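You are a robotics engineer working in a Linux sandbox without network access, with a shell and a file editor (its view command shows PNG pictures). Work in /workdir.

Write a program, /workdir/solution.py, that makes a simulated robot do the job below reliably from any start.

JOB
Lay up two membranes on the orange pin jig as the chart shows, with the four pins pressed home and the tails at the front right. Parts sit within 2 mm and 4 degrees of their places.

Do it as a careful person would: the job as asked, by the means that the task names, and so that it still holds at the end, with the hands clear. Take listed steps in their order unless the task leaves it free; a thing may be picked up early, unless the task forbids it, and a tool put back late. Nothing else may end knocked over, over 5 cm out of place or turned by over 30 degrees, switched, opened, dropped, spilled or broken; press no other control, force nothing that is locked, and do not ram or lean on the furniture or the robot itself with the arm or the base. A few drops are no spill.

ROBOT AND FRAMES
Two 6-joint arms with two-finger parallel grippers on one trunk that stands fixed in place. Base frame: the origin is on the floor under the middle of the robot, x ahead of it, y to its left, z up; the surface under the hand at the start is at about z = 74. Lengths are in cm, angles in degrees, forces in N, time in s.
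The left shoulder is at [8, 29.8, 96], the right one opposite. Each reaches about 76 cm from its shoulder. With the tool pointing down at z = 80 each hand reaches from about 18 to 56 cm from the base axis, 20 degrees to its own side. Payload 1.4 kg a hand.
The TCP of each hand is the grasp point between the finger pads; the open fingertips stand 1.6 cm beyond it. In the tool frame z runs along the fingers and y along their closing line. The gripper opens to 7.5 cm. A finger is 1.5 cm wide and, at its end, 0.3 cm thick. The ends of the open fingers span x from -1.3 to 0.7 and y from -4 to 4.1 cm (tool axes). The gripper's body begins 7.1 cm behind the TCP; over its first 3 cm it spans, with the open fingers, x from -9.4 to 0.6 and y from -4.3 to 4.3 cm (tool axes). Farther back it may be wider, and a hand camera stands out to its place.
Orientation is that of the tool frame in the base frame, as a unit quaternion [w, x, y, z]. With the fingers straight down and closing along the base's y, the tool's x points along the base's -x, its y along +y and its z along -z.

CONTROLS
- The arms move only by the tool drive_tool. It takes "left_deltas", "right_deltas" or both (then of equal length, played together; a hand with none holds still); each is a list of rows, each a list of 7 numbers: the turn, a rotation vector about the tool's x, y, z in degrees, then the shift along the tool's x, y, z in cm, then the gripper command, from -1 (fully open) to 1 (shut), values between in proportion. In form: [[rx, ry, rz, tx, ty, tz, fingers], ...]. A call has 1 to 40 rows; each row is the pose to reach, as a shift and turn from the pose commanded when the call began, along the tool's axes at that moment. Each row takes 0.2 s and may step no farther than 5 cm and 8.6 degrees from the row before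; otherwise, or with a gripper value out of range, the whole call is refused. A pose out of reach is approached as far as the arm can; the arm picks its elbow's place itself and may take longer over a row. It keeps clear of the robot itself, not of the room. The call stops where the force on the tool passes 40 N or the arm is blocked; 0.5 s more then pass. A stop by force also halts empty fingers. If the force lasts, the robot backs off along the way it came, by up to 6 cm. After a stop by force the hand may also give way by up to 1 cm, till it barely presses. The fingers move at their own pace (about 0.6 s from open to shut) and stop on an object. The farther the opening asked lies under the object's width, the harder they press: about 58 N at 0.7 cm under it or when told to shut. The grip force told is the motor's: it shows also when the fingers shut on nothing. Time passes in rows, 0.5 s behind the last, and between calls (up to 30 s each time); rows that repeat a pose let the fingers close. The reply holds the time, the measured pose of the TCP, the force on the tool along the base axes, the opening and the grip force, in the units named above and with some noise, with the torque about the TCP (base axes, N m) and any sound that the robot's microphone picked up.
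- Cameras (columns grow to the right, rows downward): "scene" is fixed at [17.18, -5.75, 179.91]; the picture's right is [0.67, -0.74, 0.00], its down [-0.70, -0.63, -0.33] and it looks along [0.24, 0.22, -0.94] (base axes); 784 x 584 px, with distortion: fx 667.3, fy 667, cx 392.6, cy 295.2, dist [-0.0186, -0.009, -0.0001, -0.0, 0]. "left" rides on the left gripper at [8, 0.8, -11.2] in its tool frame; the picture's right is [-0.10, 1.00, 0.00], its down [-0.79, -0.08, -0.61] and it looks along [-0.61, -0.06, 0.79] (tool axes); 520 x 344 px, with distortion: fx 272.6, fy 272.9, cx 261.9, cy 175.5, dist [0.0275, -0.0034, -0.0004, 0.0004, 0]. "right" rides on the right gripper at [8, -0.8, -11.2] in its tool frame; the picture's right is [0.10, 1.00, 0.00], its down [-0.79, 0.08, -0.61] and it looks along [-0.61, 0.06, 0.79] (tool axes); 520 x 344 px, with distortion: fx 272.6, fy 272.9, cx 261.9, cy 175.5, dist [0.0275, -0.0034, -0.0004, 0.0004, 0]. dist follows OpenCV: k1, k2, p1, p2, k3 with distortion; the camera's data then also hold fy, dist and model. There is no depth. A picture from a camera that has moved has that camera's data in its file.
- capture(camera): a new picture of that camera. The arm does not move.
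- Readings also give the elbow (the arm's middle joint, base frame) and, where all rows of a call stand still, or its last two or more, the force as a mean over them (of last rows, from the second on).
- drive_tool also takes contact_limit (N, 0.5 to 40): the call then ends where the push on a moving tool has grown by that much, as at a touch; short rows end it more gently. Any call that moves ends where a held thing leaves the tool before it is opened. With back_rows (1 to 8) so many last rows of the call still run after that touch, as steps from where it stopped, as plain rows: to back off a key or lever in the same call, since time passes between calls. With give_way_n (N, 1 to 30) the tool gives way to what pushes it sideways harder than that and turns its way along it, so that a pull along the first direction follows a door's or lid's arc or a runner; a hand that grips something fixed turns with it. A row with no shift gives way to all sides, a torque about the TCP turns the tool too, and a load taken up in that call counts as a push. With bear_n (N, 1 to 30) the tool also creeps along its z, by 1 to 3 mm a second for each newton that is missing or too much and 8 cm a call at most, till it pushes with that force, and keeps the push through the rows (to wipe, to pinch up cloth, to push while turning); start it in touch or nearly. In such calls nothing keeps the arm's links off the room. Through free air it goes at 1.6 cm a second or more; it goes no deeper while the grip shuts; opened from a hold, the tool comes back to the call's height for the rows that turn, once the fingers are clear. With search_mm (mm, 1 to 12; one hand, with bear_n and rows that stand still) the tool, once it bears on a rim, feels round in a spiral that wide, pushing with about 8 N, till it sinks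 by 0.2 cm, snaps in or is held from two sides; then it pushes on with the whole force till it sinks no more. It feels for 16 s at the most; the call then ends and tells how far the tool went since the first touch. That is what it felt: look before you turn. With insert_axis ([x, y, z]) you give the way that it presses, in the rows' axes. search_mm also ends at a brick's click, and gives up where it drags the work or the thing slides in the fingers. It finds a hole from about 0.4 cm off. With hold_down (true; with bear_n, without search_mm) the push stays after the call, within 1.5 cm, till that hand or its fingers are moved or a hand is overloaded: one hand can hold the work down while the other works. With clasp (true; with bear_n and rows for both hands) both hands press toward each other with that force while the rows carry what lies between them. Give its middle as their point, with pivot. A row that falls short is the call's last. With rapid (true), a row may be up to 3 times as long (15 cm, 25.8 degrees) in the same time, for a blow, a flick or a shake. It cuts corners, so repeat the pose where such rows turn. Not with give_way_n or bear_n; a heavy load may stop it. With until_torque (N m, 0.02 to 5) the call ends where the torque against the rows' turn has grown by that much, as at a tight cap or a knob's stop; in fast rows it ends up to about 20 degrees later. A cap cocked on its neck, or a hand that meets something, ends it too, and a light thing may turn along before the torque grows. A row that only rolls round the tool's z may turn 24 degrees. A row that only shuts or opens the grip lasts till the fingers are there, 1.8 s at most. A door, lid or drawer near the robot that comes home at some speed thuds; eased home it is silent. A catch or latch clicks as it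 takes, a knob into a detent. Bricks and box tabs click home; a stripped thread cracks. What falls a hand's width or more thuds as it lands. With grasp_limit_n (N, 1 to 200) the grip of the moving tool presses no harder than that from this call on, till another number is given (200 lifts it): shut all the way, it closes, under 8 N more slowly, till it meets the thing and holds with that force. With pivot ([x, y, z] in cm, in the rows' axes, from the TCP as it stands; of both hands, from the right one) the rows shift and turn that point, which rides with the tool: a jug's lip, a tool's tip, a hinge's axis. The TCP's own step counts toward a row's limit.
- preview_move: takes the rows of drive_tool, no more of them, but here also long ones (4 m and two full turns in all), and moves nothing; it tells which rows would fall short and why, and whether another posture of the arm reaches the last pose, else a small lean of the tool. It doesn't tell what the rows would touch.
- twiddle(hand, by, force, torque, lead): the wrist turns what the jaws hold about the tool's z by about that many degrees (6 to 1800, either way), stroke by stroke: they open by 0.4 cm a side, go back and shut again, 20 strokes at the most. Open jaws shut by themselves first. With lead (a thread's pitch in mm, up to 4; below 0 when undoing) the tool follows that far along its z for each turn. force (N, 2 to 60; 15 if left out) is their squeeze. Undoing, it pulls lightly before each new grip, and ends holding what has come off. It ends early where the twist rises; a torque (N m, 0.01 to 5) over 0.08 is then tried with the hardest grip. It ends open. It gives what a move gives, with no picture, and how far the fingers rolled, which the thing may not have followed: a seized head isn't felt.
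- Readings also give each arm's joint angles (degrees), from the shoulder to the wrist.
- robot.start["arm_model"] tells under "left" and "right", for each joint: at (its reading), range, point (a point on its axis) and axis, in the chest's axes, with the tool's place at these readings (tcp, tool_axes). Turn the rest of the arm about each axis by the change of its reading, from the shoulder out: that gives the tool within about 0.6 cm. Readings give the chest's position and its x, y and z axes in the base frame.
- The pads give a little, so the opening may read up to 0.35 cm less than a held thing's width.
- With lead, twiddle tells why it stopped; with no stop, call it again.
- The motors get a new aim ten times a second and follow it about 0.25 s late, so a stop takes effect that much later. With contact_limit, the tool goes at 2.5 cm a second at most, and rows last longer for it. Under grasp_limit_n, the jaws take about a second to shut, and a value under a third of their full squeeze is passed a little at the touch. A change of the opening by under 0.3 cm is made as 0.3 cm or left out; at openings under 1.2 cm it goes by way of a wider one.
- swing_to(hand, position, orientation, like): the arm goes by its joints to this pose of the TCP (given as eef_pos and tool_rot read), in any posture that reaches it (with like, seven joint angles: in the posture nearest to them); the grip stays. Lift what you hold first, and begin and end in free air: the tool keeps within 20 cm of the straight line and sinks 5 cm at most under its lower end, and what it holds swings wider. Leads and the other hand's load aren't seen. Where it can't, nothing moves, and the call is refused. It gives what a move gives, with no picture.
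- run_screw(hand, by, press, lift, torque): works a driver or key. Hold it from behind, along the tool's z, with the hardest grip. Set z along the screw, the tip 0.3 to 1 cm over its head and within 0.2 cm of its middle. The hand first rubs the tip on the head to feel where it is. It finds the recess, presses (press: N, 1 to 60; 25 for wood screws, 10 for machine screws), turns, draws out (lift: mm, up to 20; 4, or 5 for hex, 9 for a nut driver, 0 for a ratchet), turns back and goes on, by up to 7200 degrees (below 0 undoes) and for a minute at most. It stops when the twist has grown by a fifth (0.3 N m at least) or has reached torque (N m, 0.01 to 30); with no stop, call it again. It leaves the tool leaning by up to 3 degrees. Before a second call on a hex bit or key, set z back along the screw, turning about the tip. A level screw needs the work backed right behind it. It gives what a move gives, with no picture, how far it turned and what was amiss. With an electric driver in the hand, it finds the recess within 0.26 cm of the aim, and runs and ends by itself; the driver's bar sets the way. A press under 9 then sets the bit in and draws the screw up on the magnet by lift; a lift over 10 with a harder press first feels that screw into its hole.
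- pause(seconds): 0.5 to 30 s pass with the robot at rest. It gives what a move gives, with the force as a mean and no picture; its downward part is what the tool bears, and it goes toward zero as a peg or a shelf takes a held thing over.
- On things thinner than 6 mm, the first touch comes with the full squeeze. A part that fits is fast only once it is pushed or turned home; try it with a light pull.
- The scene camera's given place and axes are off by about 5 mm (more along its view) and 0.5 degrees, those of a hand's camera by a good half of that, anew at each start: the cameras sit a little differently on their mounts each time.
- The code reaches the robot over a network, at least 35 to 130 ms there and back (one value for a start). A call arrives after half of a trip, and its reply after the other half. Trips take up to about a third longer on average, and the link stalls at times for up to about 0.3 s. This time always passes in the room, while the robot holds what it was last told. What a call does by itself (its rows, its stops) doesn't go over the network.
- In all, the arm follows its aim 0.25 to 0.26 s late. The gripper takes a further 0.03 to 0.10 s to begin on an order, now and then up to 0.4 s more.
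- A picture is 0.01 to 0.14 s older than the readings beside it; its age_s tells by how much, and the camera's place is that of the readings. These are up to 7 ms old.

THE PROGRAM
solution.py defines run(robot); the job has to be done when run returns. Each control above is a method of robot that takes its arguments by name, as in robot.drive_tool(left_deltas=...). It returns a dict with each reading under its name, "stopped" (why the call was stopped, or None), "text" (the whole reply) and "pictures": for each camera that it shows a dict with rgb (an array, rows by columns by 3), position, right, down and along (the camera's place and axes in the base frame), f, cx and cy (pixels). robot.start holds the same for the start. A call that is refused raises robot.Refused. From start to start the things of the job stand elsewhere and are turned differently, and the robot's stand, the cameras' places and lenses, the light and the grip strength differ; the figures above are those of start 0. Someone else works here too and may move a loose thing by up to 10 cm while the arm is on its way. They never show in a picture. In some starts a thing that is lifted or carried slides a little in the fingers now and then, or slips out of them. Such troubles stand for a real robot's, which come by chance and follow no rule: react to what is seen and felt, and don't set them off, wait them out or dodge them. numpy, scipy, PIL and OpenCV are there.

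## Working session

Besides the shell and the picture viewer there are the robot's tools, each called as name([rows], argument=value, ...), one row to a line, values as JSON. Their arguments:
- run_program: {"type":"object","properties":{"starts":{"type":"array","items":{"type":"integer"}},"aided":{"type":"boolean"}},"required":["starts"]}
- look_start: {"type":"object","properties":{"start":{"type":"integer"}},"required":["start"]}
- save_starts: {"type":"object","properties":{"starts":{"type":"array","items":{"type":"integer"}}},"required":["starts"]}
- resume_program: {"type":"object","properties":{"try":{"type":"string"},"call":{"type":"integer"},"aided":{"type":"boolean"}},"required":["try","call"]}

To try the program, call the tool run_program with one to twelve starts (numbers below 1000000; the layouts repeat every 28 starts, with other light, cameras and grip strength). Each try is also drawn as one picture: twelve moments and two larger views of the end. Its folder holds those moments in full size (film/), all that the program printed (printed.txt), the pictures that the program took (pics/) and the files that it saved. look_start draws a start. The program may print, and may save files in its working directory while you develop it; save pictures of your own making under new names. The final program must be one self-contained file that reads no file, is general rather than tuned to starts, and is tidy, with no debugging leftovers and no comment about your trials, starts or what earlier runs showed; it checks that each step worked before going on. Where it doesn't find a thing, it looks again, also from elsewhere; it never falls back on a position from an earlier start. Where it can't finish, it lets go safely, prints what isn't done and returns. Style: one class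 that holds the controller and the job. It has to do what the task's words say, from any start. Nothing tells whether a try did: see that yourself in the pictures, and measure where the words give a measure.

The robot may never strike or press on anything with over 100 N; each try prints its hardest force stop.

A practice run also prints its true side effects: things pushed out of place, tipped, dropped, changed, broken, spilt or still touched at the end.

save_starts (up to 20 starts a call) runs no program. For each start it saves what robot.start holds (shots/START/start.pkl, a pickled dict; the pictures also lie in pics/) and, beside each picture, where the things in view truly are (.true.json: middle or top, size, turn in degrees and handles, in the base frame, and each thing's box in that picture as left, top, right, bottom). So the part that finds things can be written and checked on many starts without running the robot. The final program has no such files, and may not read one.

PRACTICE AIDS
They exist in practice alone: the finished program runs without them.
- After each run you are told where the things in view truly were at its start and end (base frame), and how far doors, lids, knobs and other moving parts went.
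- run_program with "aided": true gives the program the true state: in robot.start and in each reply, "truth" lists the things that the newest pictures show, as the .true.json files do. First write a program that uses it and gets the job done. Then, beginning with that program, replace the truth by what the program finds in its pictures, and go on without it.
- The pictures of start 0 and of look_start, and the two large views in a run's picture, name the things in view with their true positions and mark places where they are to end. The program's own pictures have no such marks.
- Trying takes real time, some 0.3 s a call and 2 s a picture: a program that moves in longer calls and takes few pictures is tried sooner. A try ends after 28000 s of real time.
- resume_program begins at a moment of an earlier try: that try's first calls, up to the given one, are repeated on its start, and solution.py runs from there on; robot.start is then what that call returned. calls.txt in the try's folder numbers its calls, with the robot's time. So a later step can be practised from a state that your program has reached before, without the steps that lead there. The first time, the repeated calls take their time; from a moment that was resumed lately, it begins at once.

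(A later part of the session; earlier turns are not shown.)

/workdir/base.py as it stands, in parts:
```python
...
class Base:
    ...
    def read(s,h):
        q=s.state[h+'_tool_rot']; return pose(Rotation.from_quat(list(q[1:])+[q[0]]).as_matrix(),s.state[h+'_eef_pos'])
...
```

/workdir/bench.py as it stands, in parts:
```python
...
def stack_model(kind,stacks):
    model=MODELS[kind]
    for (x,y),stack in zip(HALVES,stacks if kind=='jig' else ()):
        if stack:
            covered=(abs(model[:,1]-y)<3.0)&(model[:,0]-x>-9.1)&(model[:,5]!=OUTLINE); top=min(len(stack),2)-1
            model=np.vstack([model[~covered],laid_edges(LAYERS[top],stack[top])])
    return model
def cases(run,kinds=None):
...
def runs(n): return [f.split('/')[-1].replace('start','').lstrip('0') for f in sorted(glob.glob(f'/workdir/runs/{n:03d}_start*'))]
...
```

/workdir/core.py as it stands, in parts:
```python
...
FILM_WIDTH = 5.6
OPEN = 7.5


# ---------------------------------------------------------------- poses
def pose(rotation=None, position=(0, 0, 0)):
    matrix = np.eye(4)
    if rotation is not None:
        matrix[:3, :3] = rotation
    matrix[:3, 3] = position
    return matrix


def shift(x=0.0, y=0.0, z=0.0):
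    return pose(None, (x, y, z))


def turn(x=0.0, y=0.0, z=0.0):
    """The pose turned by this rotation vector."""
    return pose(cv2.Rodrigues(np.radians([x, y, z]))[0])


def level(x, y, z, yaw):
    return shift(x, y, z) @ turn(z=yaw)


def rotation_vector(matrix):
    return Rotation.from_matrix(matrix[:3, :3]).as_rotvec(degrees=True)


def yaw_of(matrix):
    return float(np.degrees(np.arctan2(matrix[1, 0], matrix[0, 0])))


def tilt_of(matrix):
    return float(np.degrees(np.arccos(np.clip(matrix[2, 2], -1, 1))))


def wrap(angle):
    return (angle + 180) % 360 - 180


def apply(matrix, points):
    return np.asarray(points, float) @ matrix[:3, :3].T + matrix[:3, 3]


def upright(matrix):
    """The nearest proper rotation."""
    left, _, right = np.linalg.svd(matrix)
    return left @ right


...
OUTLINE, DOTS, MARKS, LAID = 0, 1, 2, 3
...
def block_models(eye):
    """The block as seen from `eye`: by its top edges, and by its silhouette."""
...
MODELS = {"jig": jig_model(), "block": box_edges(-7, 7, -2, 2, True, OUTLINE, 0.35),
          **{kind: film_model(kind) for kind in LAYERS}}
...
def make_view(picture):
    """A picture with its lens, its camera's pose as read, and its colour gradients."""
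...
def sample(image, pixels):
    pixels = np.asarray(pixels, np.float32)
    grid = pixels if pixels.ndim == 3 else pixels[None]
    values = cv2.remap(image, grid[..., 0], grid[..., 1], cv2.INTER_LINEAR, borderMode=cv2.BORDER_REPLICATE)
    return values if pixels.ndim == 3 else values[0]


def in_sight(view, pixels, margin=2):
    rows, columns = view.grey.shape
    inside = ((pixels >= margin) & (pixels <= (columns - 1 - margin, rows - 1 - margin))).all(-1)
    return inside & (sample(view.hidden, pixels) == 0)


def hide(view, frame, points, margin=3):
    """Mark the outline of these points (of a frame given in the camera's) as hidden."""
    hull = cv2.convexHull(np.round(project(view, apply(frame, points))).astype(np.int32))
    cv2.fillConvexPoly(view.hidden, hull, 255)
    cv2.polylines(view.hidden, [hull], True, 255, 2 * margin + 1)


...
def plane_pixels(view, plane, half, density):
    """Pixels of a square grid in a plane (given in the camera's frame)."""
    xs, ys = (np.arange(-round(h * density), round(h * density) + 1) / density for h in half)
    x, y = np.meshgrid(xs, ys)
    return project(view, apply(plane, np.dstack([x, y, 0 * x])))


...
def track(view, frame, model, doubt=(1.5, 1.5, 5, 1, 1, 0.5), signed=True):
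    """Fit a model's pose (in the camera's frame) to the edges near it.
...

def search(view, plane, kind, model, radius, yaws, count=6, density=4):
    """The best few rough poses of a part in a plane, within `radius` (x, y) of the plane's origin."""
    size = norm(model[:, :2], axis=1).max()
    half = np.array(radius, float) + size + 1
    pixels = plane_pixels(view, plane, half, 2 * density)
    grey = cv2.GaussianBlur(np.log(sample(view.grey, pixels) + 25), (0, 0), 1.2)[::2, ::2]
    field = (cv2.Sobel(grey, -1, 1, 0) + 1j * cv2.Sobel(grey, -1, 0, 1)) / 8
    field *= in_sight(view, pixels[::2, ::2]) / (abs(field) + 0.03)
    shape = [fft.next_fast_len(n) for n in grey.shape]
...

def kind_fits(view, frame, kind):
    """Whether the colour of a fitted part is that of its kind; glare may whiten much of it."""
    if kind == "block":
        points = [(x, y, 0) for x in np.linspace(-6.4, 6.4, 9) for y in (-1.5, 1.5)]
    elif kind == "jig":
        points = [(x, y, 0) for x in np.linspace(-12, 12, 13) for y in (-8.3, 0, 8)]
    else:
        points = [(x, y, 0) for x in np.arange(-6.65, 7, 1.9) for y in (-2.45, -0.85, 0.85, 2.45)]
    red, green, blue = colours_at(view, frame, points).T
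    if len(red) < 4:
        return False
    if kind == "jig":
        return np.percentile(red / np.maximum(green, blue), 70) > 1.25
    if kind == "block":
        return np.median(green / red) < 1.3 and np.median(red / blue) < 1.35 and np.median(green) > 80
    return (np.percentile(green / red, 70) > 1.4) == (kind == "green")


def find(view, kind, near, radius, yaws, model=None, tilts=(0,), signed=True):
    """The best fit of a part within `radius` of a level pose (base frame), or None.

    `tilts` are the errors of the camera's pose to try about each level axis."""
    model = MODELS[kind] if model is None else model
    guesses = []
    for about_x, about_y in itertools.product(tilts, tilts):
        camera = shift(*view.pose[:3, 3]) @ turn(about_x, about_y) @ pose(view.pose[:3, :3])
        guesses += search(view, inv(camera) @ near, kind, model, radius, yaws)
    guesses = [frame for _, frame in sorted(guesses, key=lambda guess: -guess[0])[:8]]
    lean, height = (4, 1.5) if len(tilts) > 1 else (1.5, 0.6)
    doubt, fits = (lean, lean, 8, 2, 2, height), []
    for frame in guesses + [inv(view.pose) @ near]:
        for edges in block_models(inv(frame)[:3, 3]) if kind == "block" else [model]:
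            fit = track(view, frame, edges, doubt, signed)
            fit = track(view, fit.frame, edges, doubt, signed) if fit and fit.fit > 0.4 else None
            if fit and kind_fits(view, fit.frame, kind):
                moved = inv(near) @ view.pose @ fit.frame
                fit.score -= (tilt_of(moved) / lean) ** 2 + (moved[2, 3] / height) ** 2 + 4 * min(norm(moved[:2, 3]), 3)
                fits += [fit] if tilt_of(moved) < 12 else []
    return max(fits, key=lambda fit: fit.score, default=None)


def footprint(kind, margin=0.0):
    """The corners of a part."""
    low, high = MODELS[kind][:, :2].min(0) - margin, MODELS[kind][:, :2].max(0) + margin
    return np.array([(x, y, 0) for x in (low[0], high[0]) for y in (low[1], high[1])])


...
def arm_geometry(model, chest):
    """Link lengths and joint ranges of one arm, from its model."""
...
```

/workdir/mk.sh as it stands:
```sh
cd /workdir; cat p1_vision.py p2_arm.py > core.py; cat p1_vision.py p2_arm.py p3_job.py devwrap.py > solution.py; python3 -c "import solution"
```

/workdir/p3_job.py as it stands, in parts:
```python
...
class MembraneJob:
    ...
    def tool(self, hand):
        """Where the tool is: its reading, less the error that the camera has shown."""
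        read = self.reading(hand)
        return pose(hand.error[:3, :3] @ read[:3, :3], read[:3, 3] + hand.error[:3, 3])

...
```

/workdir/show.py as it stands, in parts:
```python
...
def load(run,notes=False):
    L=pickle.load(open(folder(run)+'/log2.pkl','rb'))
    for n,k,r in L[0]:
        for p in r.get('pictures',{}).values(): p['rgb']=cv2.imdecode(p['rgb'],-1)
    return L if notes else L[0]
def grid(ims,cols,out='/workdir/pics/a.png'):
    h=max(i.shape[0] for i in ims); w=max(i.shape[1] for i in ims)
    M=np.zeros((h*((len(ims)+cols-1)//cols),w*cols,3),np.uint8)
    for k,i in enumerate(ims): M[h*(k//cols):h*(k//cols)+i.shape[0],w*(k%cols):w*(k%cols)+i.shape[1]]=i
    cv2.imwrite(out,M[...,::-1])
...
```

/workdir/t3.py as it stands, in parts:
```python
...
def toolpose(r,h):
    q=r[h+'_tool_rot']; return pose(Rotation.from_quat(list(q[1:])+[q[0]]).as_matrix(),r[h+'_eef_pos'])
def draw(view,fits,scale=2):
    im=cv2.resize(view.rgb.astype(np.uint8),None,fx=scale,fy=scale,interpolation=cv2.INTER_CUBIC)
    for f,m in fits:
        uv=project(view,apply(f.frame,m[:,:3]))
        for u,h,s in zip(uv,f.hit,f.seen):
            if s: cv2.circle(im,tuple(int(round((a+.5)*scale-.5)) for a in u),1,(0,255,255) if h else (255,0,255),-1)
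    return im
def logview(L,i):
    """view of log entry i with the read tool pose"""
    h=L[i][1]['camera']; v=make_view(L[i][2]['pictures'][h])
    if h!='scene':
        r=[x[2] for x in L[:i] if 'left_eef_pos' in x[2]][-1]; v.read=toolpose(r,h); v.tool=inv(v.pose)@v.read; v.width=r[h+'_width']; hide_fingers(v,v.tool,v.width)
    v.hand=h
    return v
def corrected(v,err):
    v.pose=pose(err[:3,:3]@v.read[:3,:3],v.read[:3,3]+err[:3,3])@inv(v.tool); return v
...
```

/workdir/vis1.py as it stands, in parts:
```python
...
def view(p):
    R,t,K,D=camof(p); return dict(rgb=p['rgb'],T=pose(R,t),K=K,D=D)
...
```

```bash
cd /workdir && cat runs/021_start25/out.txt | cut -c1-200; python3 - <<'E'
from show import *
L=load('21')
print([(i,l[1].get('camera')) for i,l in enumerate(L) if l[0]=='capture'])
E
```

```text
4 survey jig (np.float64(1.0), np.float64(1.0), array([46.35,  5.72, 75.5 ]), 91.91749632381158)
4 survey white (np.float64(1.0), np.float64(1.0), array([51.81, 36.37, 76.49]), -89.09954794212149)
4 survey white (np.float64(1.0), np.float64(1.0), array([ 34.95, -21.64,  76.58]), -81.30445302597312)
4 survey green (np.float64(0.99), np.float64(1.0), array([ 52.78, -18.98,  76.14]), -81.18748560842614)
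4 survey green (np.float64(0.98), np.float64(1.0), array([42.9 , 36.32, 76.28]), -89.14121885224398)
4 survey clear (np.float64(0.99), np.float64(1.0), array([ 43.83, -20.3 ,  76.47]), -81.24349338685116)
4 survey clear (np.float64(0.91), np.float64(1.0), array([33.79, 35.99, 76.88]), -89.13548576252316)
4 survey block (np.float64(1.0), np.float64(1.0), array([32.65, -0.57, 75.6 ]), -85.53733377266761)
7 measure right jig fit 1.00 n 333 [1. 1. 1. 0.] tilt 7.1 d [0.72 2.08 1.58] moved [0. 0.] 0.0
10 measure left jig fit 1.00 n 413 [1. 1. 1. 0.] tilt 2.8 d [-0.93  0.81  0.32] moved [0. 0.] 0.0
[46.35  5.72 75.2 ] 91.91749632381158
0 0 26.347959726272023
0 10 36.955435958648195
0 20 46.174675413573766
180 0 1.0727283402842858
180 10 -3.0677792356593585
180 20 -7.822522921485884
13 measure failed jig None
15 measure failed jig None
False
width 0.0
[-3.7, -2.7, -0.4] [0.02, -0.03, 0.0]
[0.9, 1.0, -2.2] [0.04, -0.03, -0.05] 0.0
cpu 7
[(4, 'scene'), (7, 'right'), (10, 'left'), (13, 'right'), (15, 'right'), (16, 'right'), (18, 'right'), (19, 'scene'), (23, 'right'), (24, 'scene'), (26, 'right'), (28, 'right'), (30, 'right'), (31, 'scene'), (37, 'scene')]
```

View /workdir/runs/021_start25/film.png

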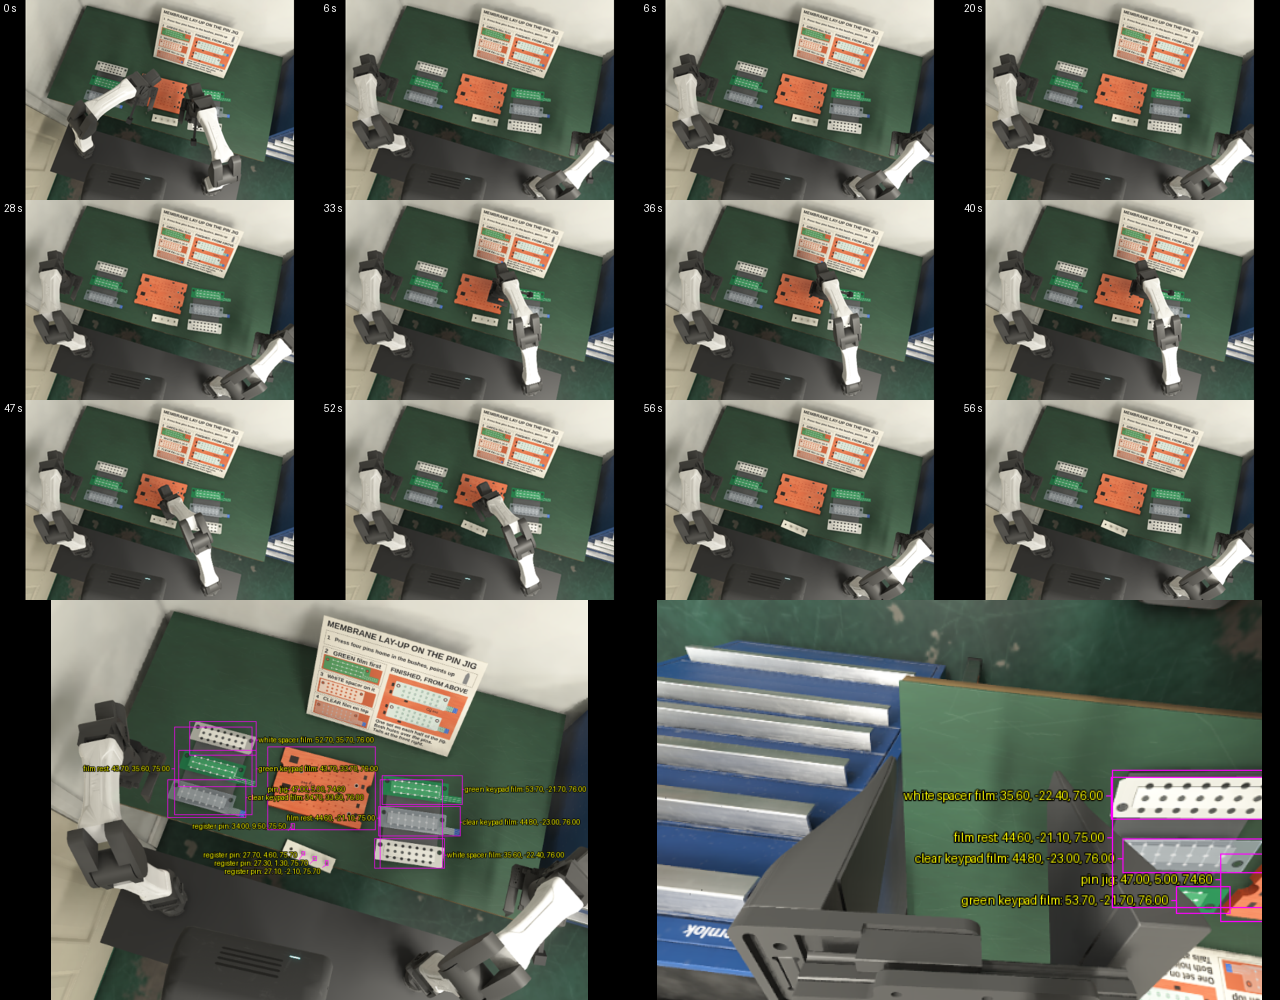

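```bash
cd /workdir && python3 show.py 21 3 0.8 10 13 15 23 26 28 30 24 31; python3 - <<'E'
from show import *
L=load('21')
for i,l in enumerate(L):
    if l[0]=='drive_tool' and i>20: print(i,l[2]['t'],l[2]['right_eef_pos'],l[2]['stopped'])
E
```

```text
21 38.4 [44.52, -9.38, 88.91] None
25 43.4 [41.29, -8.63, 77.19] None
27 45.0 [39.25, -7.34, 76.84] None
29 46.7 [34.98, -4.77, 76.62] None
32 48.2 [34.87, -4.75, 75.49] None
33 49.8 [32.78, -2.91, 75.98] None
34 51.0 [34.35, -4.27, 77.08] None
35 52.2 [34.41, -4.28, 81.84] None
36 55.6 [24.4, -46.99, 96.75] None
```

View /workdir/pics/a.png

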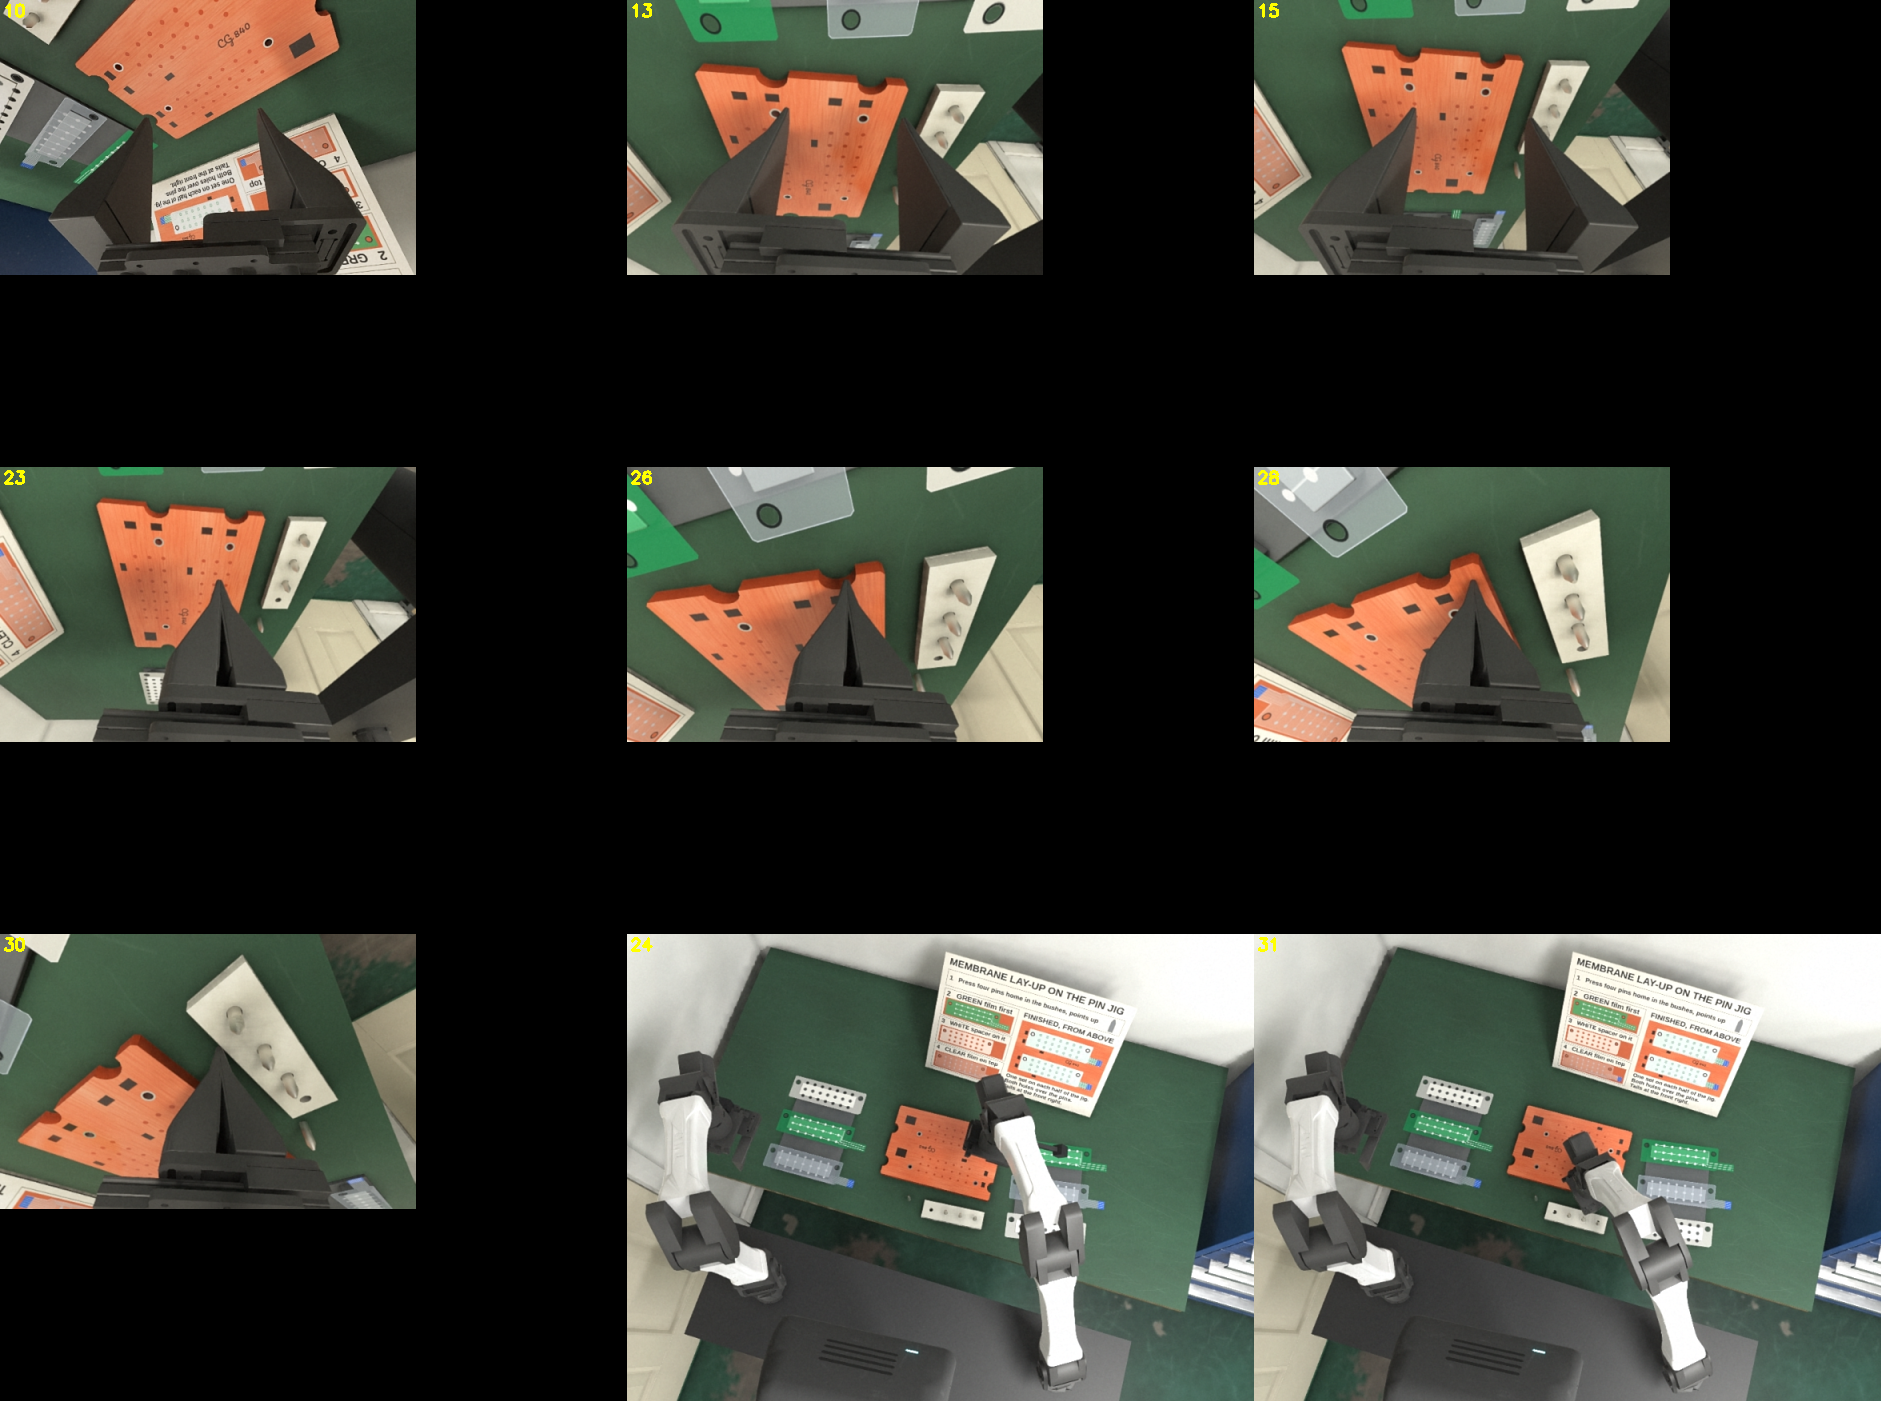

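```bash
cd /workdir && sh mk.sh && python3 - <<'E'
from bench import *
for run,idx in (('21_25',(13,15)),('20_3',(220,))):
    L,N=load(run,True)
    for i in idx:
        n=[x for x in N if x[0]<=i and x[1]=='measure'][-1]
        v=logview(L,i); corrected(v,n[2][v.hand=='right'][0]); near=[f for k,f in n[3] if k=='jig'][0]
        model=stack_model('jig',n[4]); yaws=np.arange(-44,45,4.)
        ld=[x for x in N if x[0]<=i][-1][2][v.hand=='right'][1]
        if ld: hide(v,v.tool@ld[1],MODELS[ld[0]][:,:3])
        G=search(v,inv(v.pose)@near,'jig',model,(12,12),np.r_[yaws,yaws+180])
        print(run,i,[(round(s,2),(inv(near)@v.pose@f)[:2,3],round(yaw_of(inv(near)@v.pose@f))) for s,f in G])
        F=inv(v.pose)@near
        print(kind_fits(v,F,'jig'))
        f=track(v,F,model,(1.5,1.5,8,2,2,.6)); print(f and (f.fit,f.hit.sum()))
        f=find(v,'jig',near,(12,12),yaws,model,(-4,0,4)); print(f and (f.fit,rotation_vector(inv(near)@v.pose@f.frame),(inv(near)@v.pose@f.frame)[:3,3]))
E
```

```text
21_25 13 [(0.1, array([ 1.5, -0.5]), 0), (0.1, array([1.5 , 7.75]), 0), (0.08, array([1.25, 7.75]), -176), (0.08, array([ 1.75, -0.5 ]), -176), (0.08, array([ 4.5 , -0.25]), 180), (0.08, array([ 4.75, -0.5 ]), 0)]
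True
(np.float64(0.21079691516709512), np.int64(82))
(np.float64(0.9367469879518072), array([-1.58, -1.12,  0.19]), array([ 0.45, -0.81,  2.1 ]))
21_25 15 [(0.14, array([ 4.5 , -0.75]), 0), (0.13, array([ 1.25, -0.75]), 0), (0.12, array([ 4.25, -0.5 ]), 180), (0.11, array([-2.  , -0.75]), 180), (0.1, array([4.5, 7.5]), 0), (0.1, array([ 1.75, -0.75]), 180)]
True
(np.float64(0.2311212814645309), np.int64(101))
(np.float64(0.9465648854961832), array([-1.77, -1.24,  0.18]), array([ 0.49, -0.98,  2.23]))
20_3 220 [(0.19, array([-0.5,  0. ]), 0), (0.18, array([1.25, 0.  ]), 0), (0.18, array([-2.5,  0. ]), 0), (0.15, array([3.25, 0.  ]), 0), (0.15, array([-4.5,  0. ]), 0), (0.14, array([-6.25,  0.  ]), 0)]
True
(np.float64(0.457286432160804), np.int64(91))
(np.float64(0.9855072463768116), array([-0.24, -0.15, -0.15]), array([-0.45,  0.12,  0.02]))
```

```bash
cd /workdir && python3 - <<'E'
from bench import *
L,N=load('21_25',True)
W=level(47.1,5.0,75.2,92); ims=[]
for i in (7,10,13,15,16,23,26,28,30):
    v=logview(L,i); r=L[i][2]
    f=find(v,'jig',W,(12,12),np.arange(-12,13,4.),None,(-4,0,4))
    if not f: print(i,None); continue
    E=W@inv(v.pose@f.frame); t=v.read[:3,3]
    print(i,v.hand,'%.2f'%f.fit,f.hit.sum(),'d',apply(E,t)-t,'rot',rotation_vector(E),'tool in cam',v.tool[:3,3],list(r.keys())[:4], r['pictures'][v.hand].get('age_s'))
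    print('    ',[x[2] for x in L[:i] if 'left_eef_pos' in x[2]][-1][v.hand+'_joint angles'])
    ims.append(draw(v,[(f,MODELS['jig'])],1))
grid(ims[:4],2)
E
```

```text
7 right 1.00 334 d [1.47 1.35 1.58] rot [ 4.63 -5.44  4.89] tool in cam [-0.17 -0.46 13.78] ['stopped', 'text', 'taken', 'truth'] 0.107
     [41.7, 61.8, 0.0, 29.7, 79.7, 90.3, 0.2]
10 left 1.00 413 d [-0.18  0.09  0.32] rot [-0.48 -2.72  1.69] tool in cam [-0.01 -0.5  13.78] ['stopped', 'text', 'taken', 'truth'] 0.115
     [31.1, 42.2, 0.0, 64.5, 63.1, 90.1, 0.2]
13 right 0.94 311 d [ 0.82  1.01 -0.19] rot [ 3.52 -3.84  4.7 ] tool in cam [-0.08 -0.53 13.69] ['stopped', 'text', 'taken', 'truth'] 0.108
     [30.2, 50.7, 0.0, 68.4, 62.7, 82.5, -56.4]
15 right 0.95 372 d [ 0.81  1.08 -0.28] rot [ 3.4  -3.65  4.7 ] tool in cam [-0.09 -0.52 13.7 ] ['stopped', 'text', 'taken', 'truth'] 0.116
     [30.1, 48.8, 0.0, 61.1, 72.2, 82.5, -56.5]
16 right 0.94 372 d [ 0.81  1.07 -0.29] rot [ 3.4  -3.62  4.69] tool in cam [-0.09 -0.54 13.7 ] ['stopped', 'text', 'taken', 'truth'] 0.091
     [30.1, 48.8, 0.0, 61.1, 72.2, 82.5, -56.5]
23 right 0.97 353 d [ 0.84  1.07 -0.33] rot [ 3.56 -3.62  4.73] tool in cam [-0.12 -0.52 13.65] ['stopped', 'text', 'taken', 'truth'] 0.116
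     [30.1, 48.6, 0.0, 55.8, 77.8, 82.6, -56.6]
26 right 0.98 150 d [ 0.89  0.73 -0.17] rot [ 3.35 -3.58  4.78] tool in cam [-0.14 -0.52 13.73] ['stopped', 'text', 'taken', 'truth'] 0.103
     [32.6, 49.4, 0.0, 82.1, 47.9, 83.9, -39.5]
28 right 0.91 140 d [ 1.02  0.46 -0.09] rot [ 2.84 -3.41  5.12] tool in cam [-0.11 -0.46 13.75] ['stopped', 'text', 'taken', 'truth'] 0.093
     [35.9, 46.6, 0.0, 88.2, 41.6, 88.4, -21.7]
30 right 1.00 91 d [ 0.86  0.21 -0.3 ] rot [ 3.15 -2.89  5.42] tool in cam [-0.14 -0.47 13.73] ['stopped', 'text', 'taken', 'truth'] 0.101
     [40.3, 45.8, 0.0, 90.7, 41.8, 87.9, -1.1]
```

View /workdir/pics/a.png

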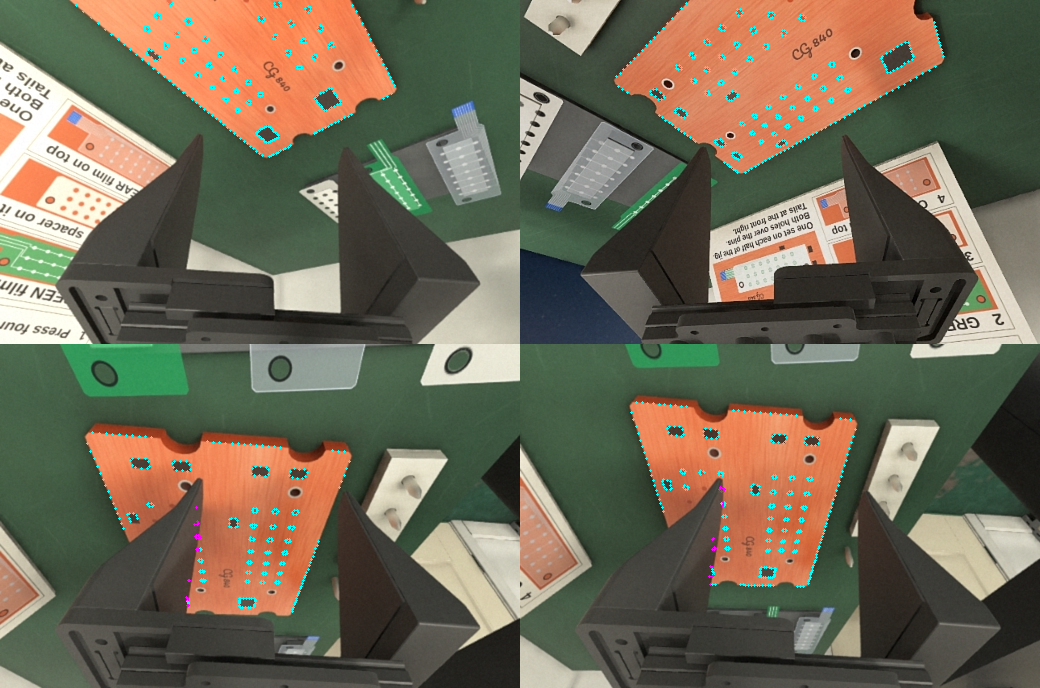

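```bash
cd /workdir && mkdir -p old && cp p1_vision.py p2_arm.py p3_job.py devwrap.py old/ && python3 - <<'E'
import re
s=open('p1_vision.py').read()
a=s.index('def search('); b=s.index('def kind_fits(')
s=s[:a]+'''def search(view, planes, kind, model, radius, yaws, count=8, density=4):
    """The best few rough poses of a part in these planes, within `radius` (x, y) of their origins."""
    half = np.array(radius, float) + norm(model[:, :2], axis=1).max() + 1
    middle = np.round(half * density).astype(int)
    shape = [fft.next_fast_len(2 * n + 1) for n in middle[::-1]]
    low = middle - np.round(np.array(radius) * density).astype(int)
    window = (slice(low[1], 2 * middle[1] - low[1] + 1), slice(low[0], 2 * middle[0] - low[0] + 1))
    waves = np.add.outer(fft.fftfreq(shape[0]) ** 2, fft.fftfreq(shape[1]) ** 2)
    blur = np.exp(-2 * (np.pi * 0.7) ** 2 * waves).astype(np.float32) / len(model)
    templates = []
    for spin in np.exp(1j * np.radians(yaws)):
        places = (model[:, 0] + 1j * model[:, 1]) * spin * density
        template = np.zeros(shape, np.complex64)
        np.add.at(template, (np.round(places.imag).astype(int), np.round(places.real).astype(int)),
                  (model[:, 3] + 1j * model[:, 4]) * spin)
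        templates.append(blur * np.conj(fft.fft2(template)))
    results = []
    for plane in planes:
        pixels = plane_pixels(view, plane, middle / density, 2 * density)
        grey = cv2.GaussianBlur(np.log(sample(view.grey, pixels) + 25), (0, 0), 1.2)[::2, ::2]
        field = (cv2.Sobel(grey, -1, 1, 0) + 1j * cv2.Sobel(grey, -1, 0, 1)) / 8
        field *= in_sight(view, pixels[::2, ::2]) / (abs(field) + 0.03)
        spectrum = fft.fft2(field.astype(np.complex64), shape)
        scores = np.array([fft.ifft2(spectrum * template).real[window] for template in templates])
        for _ in range(2 * count):
            index, row, column = np.unravel_index(scores.argmax(), scores.shape)
            frame = plane @ level(*((low + (column, row) - middle) / density), 0, yaws[index])
            alike, gap = abs(wrap(np.array(yaws) - yaws[index])) < 15, density
            if kind_fits(view, frame, kind):
                results.append((float(scores[index, row, column]), frame))
            else:
                alike, gap = slice(None), 3 * density
            scores[alike, max(0, row - gap):row + gap + 1, max(0, column - gap):column + gap + 1] = -1
    return [frame for _, frame in sorted(results, key=lambda result: -result[0])[:count + len(planes) // 3]]


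'''+s[b:]
a=s.index('def find('); b=s.index('def footprint(')
s=s[:a]+'''def find(view, kind, near, radius, yaws, model=None, spread=0):
    """The best fit of a part within `radius` of a pose (base frame), or None.

    With a `spread`, planes that are tilted by so many degrees, and higher and lower ones, are tried too."""
    model = MODELS[kind] if model is None else model
    expected = inv(view.pose) @ near
    planes = [expected @ shift(z=1.4 * up) @ turn(spread * x, spread * y)
              for x, y, up in itertools.product((0, -1, 1) if spread else (0,), repeat=3)]
    lean, height = (spread, 1.5) if spread else (1.5, 0.6)
    doubt, fits = (lean, lean, 8, 2, 2, height), []
    for frame in search(view, planes, kind, model, radius, yaws) + [expected]:
        for edges in block_models(inv(frame)[:3, 3]) if kind == "block" else [model]:
            fit = track(view, frame, edges, doubt)
            fit = track(view, fit.frame, edges, doubt) if fit and fit.fit > 0.3 else None
            if fit and kind_fits(view, fit.frame, kind):
                moved = inv(expected) @ fit.frame
                fit.score -= (tilt_of(moved) / lean) ** 2 + (moved[2, 3] / height) ** 2 + 4 * min(norm(moved[:2, 3]), 3)
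                fits += [fit] if tilt_of(moved) < 8 + 2 * spread else []
    return max(fits, key=lambda fit: fit.score, default=None)


def find_fingers(view, width):
    """The tool's pose in the camera's frame, as the open fingers' outlines show it; or None."""
    tips, edges = apply(view.tool, (0, 0, 1.6)), []
    for side in (-1, 1):
        corners = apply(view.tool, FINGER * (1, side, 1) + (0, side * width / 2, 0))
        for start, end, count in zip(corners, corners[1:], (12, 3, 6, 10)):
            along = end[:2] / end[2] - start[:2] / start[2]
            across = np.r_[side * along[::-1] * (1, -1) / norm(along), OUTLINE]
            points = start - tips + np.outer((np.arange(count) + 0.5) / count, end - start)
            edges.append(np.c_[points, np.tile(across, (count, 1))])
    fits = [track(view, shift(*tips) @ shift(x, y), np.vstack(edges), (0.3, 0.3, 0.5, 0.5, 0.5, 0.6), signed=False)
            for x in (0, -0.35, 0.35) for y in (0, -0.25, 0.25)]
    fit = max(filter(None, fits), key=lambda fit: fit.score, default=None)
    return shift(*(fit.frame[:3, 3] - tips)) @ view.tool if fit and fit.fit > 0.7 else None


'''+s[b:]
s=s.replace('''OPEN = 7.5
''','''OPEN = 7.5
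FINGER = np.array([(0.5, 0.87, -1.6), (0.5, 0.25, 1.6), (0.5, 0, 1.6), (-0.72, 0, 1.6), (-3.19, 0, -1.8)])
''')
open('p1_vision.py','w').write(s)
E
cat p1_vision.py p2_arm.py > core.py
cat > t14.py <<'E'
from bench import *
from multiprocessing import Pool
def one(run):
    rng=np.random.default_rng(1); out=[]
    for k,c in enumerate(cases(run)):
        if k%7: continue
        yaws=np.arange(-44,45,4.)
        t=time.process_time(); f0=find(c.view,c.kind,c.near,(12,12),yaws,c.model); t0=time.process_time()-t
        if not f0 or f0.fit<.55: out.append((run,c.i,c.kind,0,0,9,9,0,0,0,0)); continue
        P=shift(*rng.normal(0,(2,2,1.0)))@turn(*rng.normal(0,(2.5,2.5,4)))
        f1=find(c.view,c.kind,c.near@P,(12,12),yaws,c.model)
        t=time.process_time(); f2=find(c.view,c.kind,c.near@P,(12,12),yaws,c.model,5); t2=time.process_time()-t
        e=lambda f: norm((inv(f0.frame)@f.frame)[:3,3]) if f else 9
        out.append((run,c.i,c.kind,f0.fit,f1.fit if f1 else 0,e(f1),e(f2),f2.fit if f2 else 0,t0,t2,P[2,3]))
    return out
if __name__=='__main__':
    cv2.setNumThreads(1)
    R=[r for x in Pool(8).map(one,runs(20)) for r in x]
    for kind in MODELS:
        A=np.array([r[3:] for r in R if r[2]==kind]); print(kind,len(A),'fit0',np.percentile(A[:,0],[0,10,50]),'narrow ok',(A[:,2]<.3).mean(),'wide ok',(A[:,3]<.3).mean(),'max wrong narrow fit',np.sort(A[A[:,2]>.3,1])[-4:],'t',A[:,5:7].mean(0))
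    for r in R:
        if r[6]>.3: print(r[:3],np.array(r[3:]))
E
nproc; time OMP_NUM_THREADS=1 OPENBLAS_NUM_THREADS=1 python3 t14.py
python3 - <<'E'
import pickle,sys
sys.path.insert(0,'/workdir')
from t3 import *
d=pickle.load(open('/workdir/shots/0/start.pkl','rb'))
print(arm_geometry(d['arm_model']['left'],np.array(d['chest position'])))
E
```

```text
2
jig 88 fit0 [0.   0.88 0.99] narrow ok 0.9090909090909091 wide ok 0.9659090909090909 max wrong narrow fit [0.39 0.57 0.61 0.81] t [0.29 1.44]
block 21 fit0 [0.88 0.93 0.98] narrow ok 0.9523809523809523 wide ok 0.9523809523809523 max wrong narrow fit [0.66] t [0.22 0.99]
green 8 fit0 [0.9  0.93 0.99] narrow ok 1.0 wide ok 1.0 max wrong narrow fit [] t [0.17 1.06]
white 6 fit0 [0.94 0.97 1.  ] narrow ok 1.0 wide ok 1.0 max wrong narrow fit [] t [0.16 0.89]
clear 6 fit0 [0.76 0.86 0.98] narrow ok 0.5 wide ok 1.0 max wrong narrow fit [0.   0.27 0.75] t [0.15 1.02]
('20_0', 7, 'jig') [0 0 9 9 0 0 0 0]
('20_12', 58, 'block') [0.93 0.66 1.69 6.8  0.67 0.18 1.13 0.01]
('20_6', 22, 'jig') [0 0 9 9 0 0 0 0]
('20_7', 8, 'jig') [0 0 9 9 0 0 0 0]
namespace(base=array([ 6.  , 30.01, 96.01]), sign=np.float64(-1.0), shoulder=np.float64(1.9956452590578317), upper=np.float64(26.40014204507241), fore=np.float64(25.226042099386103), kink=np.float64(13.776670992500044), drop=np.float64(7.401333029398595), centre=array([ -4.39,  -0.  , -16.63]), ranges=array([[-148.,  173.],
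       [ -88.,  118.],
       [   2.,  175.],
       [ -88.,   88.],
       [   2.,  178.],
       [-118.,  118.]]))
real	2m4.760s
user	3m57.196s
sys	0m4.951s
```

```bash
cd /workdir && python3 - <<'E'
from bench import *
for run in ('20_0','20_5','20_9'):
    L=load(run); M={}
    for h in ('left','right'):
        M[h]=inv(make_view(L[0][2]['pictures'][h]).pose)@toolpose(L[0][2],h)
    D=[];D2=[]
    for i,l in enumerate(L):
        if l[0]=='capture' and l[1]['camera']!='scene' and L[i-1][0]=='drive_tool':
            h=l[1]['camera']; p=l[2]['pictures'][h]
            C=pose(upright(np.array([p['right'],p['down'],p['along']]).T),p['position'])@M[h]
            d=C[:3,3]-toolpose(L[i-1][2],h)[:3,3]; rows=np.array(L[i-1][1][h+'_deltas'])
            D.append([*d,norm(rows[-1,3:6]),(len(rows)>1 and (rows[-1]==rows[-2]).all()),p['age_s']])
    D=np.array(D,float); n=norm(D[:,:3],axis=1)
    print(run,'age',D[:,5].mean(),'all',np.percentile(n,[50,90,100]),'short',np.percentile(n[(D[:,3]<3)&(D[:,4]==0)],[50,90,100]),'waited',np.percentile(n[D[:,4]==1],[50,90,100]))
print(L[5][2].keys()); print(L[5][2]['text'][:900])
print([l[2]['taken'] for l in L if l[0]=='capture'][:2])
print([np.array(l[2]['left_eef_pos']) for l in L[5:9] if 'left_eef_pos' in l[2]], L[7][2]['pictures'] and [ (k,v) for k,v in list(L[7][2]['pictures'].values())[0].items() if k!='rgb'])
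E
```

```text
20_0 age 0.106651376146789 all [0.09 0.13 0.19] short [0.09 0.13 0.14] waited [0.06 0.1  0.14]
20_5 age 0.03134020618556701 all [0.07 0.17 0.26] short [0.07 0.16 0.18] waited [0.06 0.14 0.15]
20_9 age 0.033835820895522395 all [0.08 0.18 0.37] short [0.1  0.18 0.24] waited [0.06 0.15 0.2 ]
dict_keys(['stopped', 'text', 'taken', 'truth', 'pictures'])
taken
['', '']
[array([25.76,  7.72, 98.01]), array([37.84,  8.31, 97.96])] [('position', array([ 17.76,   8.69, 109.17])), ('right', array([ 0.11,  0.99, -0.01])), ('down', array([ 0.79, -0.08,  0.61])), ('along', array([ 0.61, -0.08, -0.79])), ('f', 272.6), ('cx', 261.9), ('cy', 175.5), ('fy', 272.9), ('dist', array([ 0.03, -0.  , -0.  ,  0.  ,  0.  ])), ('model', 'radial'), ('age_s', 0.049)]
```

```bash
cd /workdir && python3 - <<'E'
from bench import *
for run in ('20_0','20_9','21_25'):
    L=load(run); M={}
    for h in ('left','right'):
        M[h]=inv(make_view(L[0][2]['pictures'][h]).pose)@toolpose(L[0][2],h)
    D=[];k=0
    for i,l in enumerate(L):
        if l[0]=='capture' and l[1]['camera']!='scene':
            h=l[1]['camera']; p=l[2]['pictures'][h]
            C=pose(upright(np.array([p['right'],p['down'],p['along']]).T),p['position'])@M[h]
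            j=max(j for j in range(i) if 'left_eef_pos' in L[j][2]); T=toolpose(L[j][2],h)
            d=(inv(T)@C); rows=np.array(L[j][1].get(h+'_deltas',[[0]*7]))
            k+=1
            if k<16: print(run,i,j,h,d[:3,3],rotation_vector(d),'|',rows[-1,3:6],len(rows))
E
```

```text
20_0 7 6 right [-0.01 -0.04 -0.09] [-0.03 -0.2   0.04] | [-5.61 -6.59  1.54] 3
20_0 10 9 left [-0.01 -0.    0.03] [-0.11 -0.07 -0.05] | [-21.05 -26.01   8.  ] 10
20_0 12 11 left [ 0.03 -0.01  0.02] [-0.06  0.08 -0.01] | [16.79  4.44  3.1 ] 6
20_0 14 13 left [-0.04  0.03  0.03] [-0.09 -0.02  0.03] | [ 1.12 -0.4   4.15] 3
20_0 16 15 left [ 0.02 -0.    0.05] [-0.03  0.01  0.08] | [0.16 0.04 2.65] 2
20_0 18 17 left [-0.02  0.02  0.06] [-0.07  0.01  0.08] | [0. 0. 0.] 4
20_0 23 22 left [0.   0.04 0.06] [-0.09  0.01  0.05] | [-6.26  1.3   0.77] 2
20_0 25 24 left [-0.01  0.03  0.04] [-0.11 -0.03  0.03] | [ 1.01 -0.34  4.36] 3
20_0 27 26 left [-0.01 -0.01  0.01] [-0.02  0.04  0.03] | [-0.56 -0.23  0.54] 1
20_0 29 28 left [-0.02  0.05  0.02] [-0.15  0.01  0.02] | [ 0. -0.  0.] 10
20_0 35 34 left [-0.02 -0.01  0.04] [-0.09 -0.05  0.01] | [15.28 -7.15 -2.13] 5
20_0 37 36 left [-0.   -0.01  0.08] [-0.17  0.12  0.07] | [1.64 0.14 4.64] 4
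20_0 39 38 left [-0.   -0.04  0.03] [-0.1   0.09  0.07] | [0.44 0.15 2.47] 2
20_0 41 40 left [-0.03 -0.01  0.  ] [-0.08  0.02 -0.03] | [-0. -0.  0.] 4
20_0 46 45 left [0.12 0.02 0.11] [-0.08  0.25 -0.06] | [-5.33  2.75  1.73] 2
20_9 7 6 left [0.02 0.03 0.04] [-0.   -0.    0.06] | [ -0.8  -37.1   -0.09] 11
20_9 9 8 left [-0.05  0.02  0.  ] [-0.01 -0.12  0.02] | [-11.62   0.8    0.  ] 4
20_9 14 13 right [-0.12 -0.1  -0.07] [ 0.01 -0.31 -0.13] | [-10.57  -9.04   1.89] 5
20_9 17 16 left [0.02 0.05 0.03] [-0.08  0.03  0.07] | [-23.81 -37.46   8.07] 13
20_9 19 18 left [0.   0.03 0.05] [-0.1   0.03 -0.01] | [12.77 -6.78  3.04] 5
20_9 21 20 left [-0.   -0.01  0.04] [-0.06  0.04 -0.02] | [-1.04 -5.8   0.78] 2
20_9 23 22 left [0.02 0.03 0.01] [-0.09  0.05  0.08] | [1.1  0.48 4.59] 4
20_9 25 24 left [-0.06 -0.04  0.01] [ 0.04 -0.14  0.17] | [0.38 0.04 2.29] 2
20_9 27 26 left [-0.01  0.01  0.04] [ 0.03  0.   -0.04] | [0. 0. 0.] 4
20_9 32 31 left [0.33 0.02 0.18] [-0.04  0.77 -0.08] | [-2.9   0.75  0.86] 1
20_9 34 33 left [0.01 0.03 0.03] [-0.13  0.06  0.04] | [1.1  1.11 3.82] 3
20_9 36 35 left [0.02 0.04 0.06] [0.02 0.1  0.01] | [0.2  0.21 0.73] 1
20_9 38 37 left [-0.01  0.02  0.07] [-0.08  0.08  0.03] | [0. 0. 0.] 10
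20_9 39 37 left [-0.01  0.01  0.06] [-0.09  0.08  0.03] | [0. 0. 0.] 10
20_9 41 40 left [-0.01 -0.    0.05] [-0.01 -0.    0.02] | [ 0.02 -0.13 -1.24] 1
21_25 7 6 right [-0.05  0.07 -0.02] [-0.05  0.11 -0.03] | [-9.56 -8.46  1.96] 4
21_25 10 9 left [ 0.01 -0.04  0.01] [0.07 0.16 0.09] | [-19.38 -38.23   8.28] 13
21_25 13 12 right [-0.17 -0.01  0.  ] [-0.03  0.05 -0.07] | [-17.77  39.95   9.83] 15
21_25 15 14 right [-0.15  0.    0.01] [ 0.01  0.08 -0.06] | [-0.46  0.49 -4.95] 2
21_25 16 14 right [-0.17  0.   -0.  ] [ 0.03  0.07 -0.07] | [-0.46  0.49 -4.95] 2
21_25 18 17 right [-0.19  0.03  0.03] [-0.13 -0.04  0.01] | [-0.  0.  0.] 4
21_25 23 22 right [-0.18  0.04  0.04] [-0.18  0.02  0.05] | [0 0 0] 1
21_25 26 25 right [-0.13  0.05 -0.02] [-0.09 -0.07  0.01] | [ 0.58  1.94 12.4 ] 13
21_25 28 27 right [-0.08  0.01  0.  ] [-0.05 -0.   -0.02] | [-0.44  3.23  0.67] 4
21_25 30 29 right [-0.09  0.05  0.01] [-0.06  0.08  0.06] | [-0.19  4.23  0.08] 5
```

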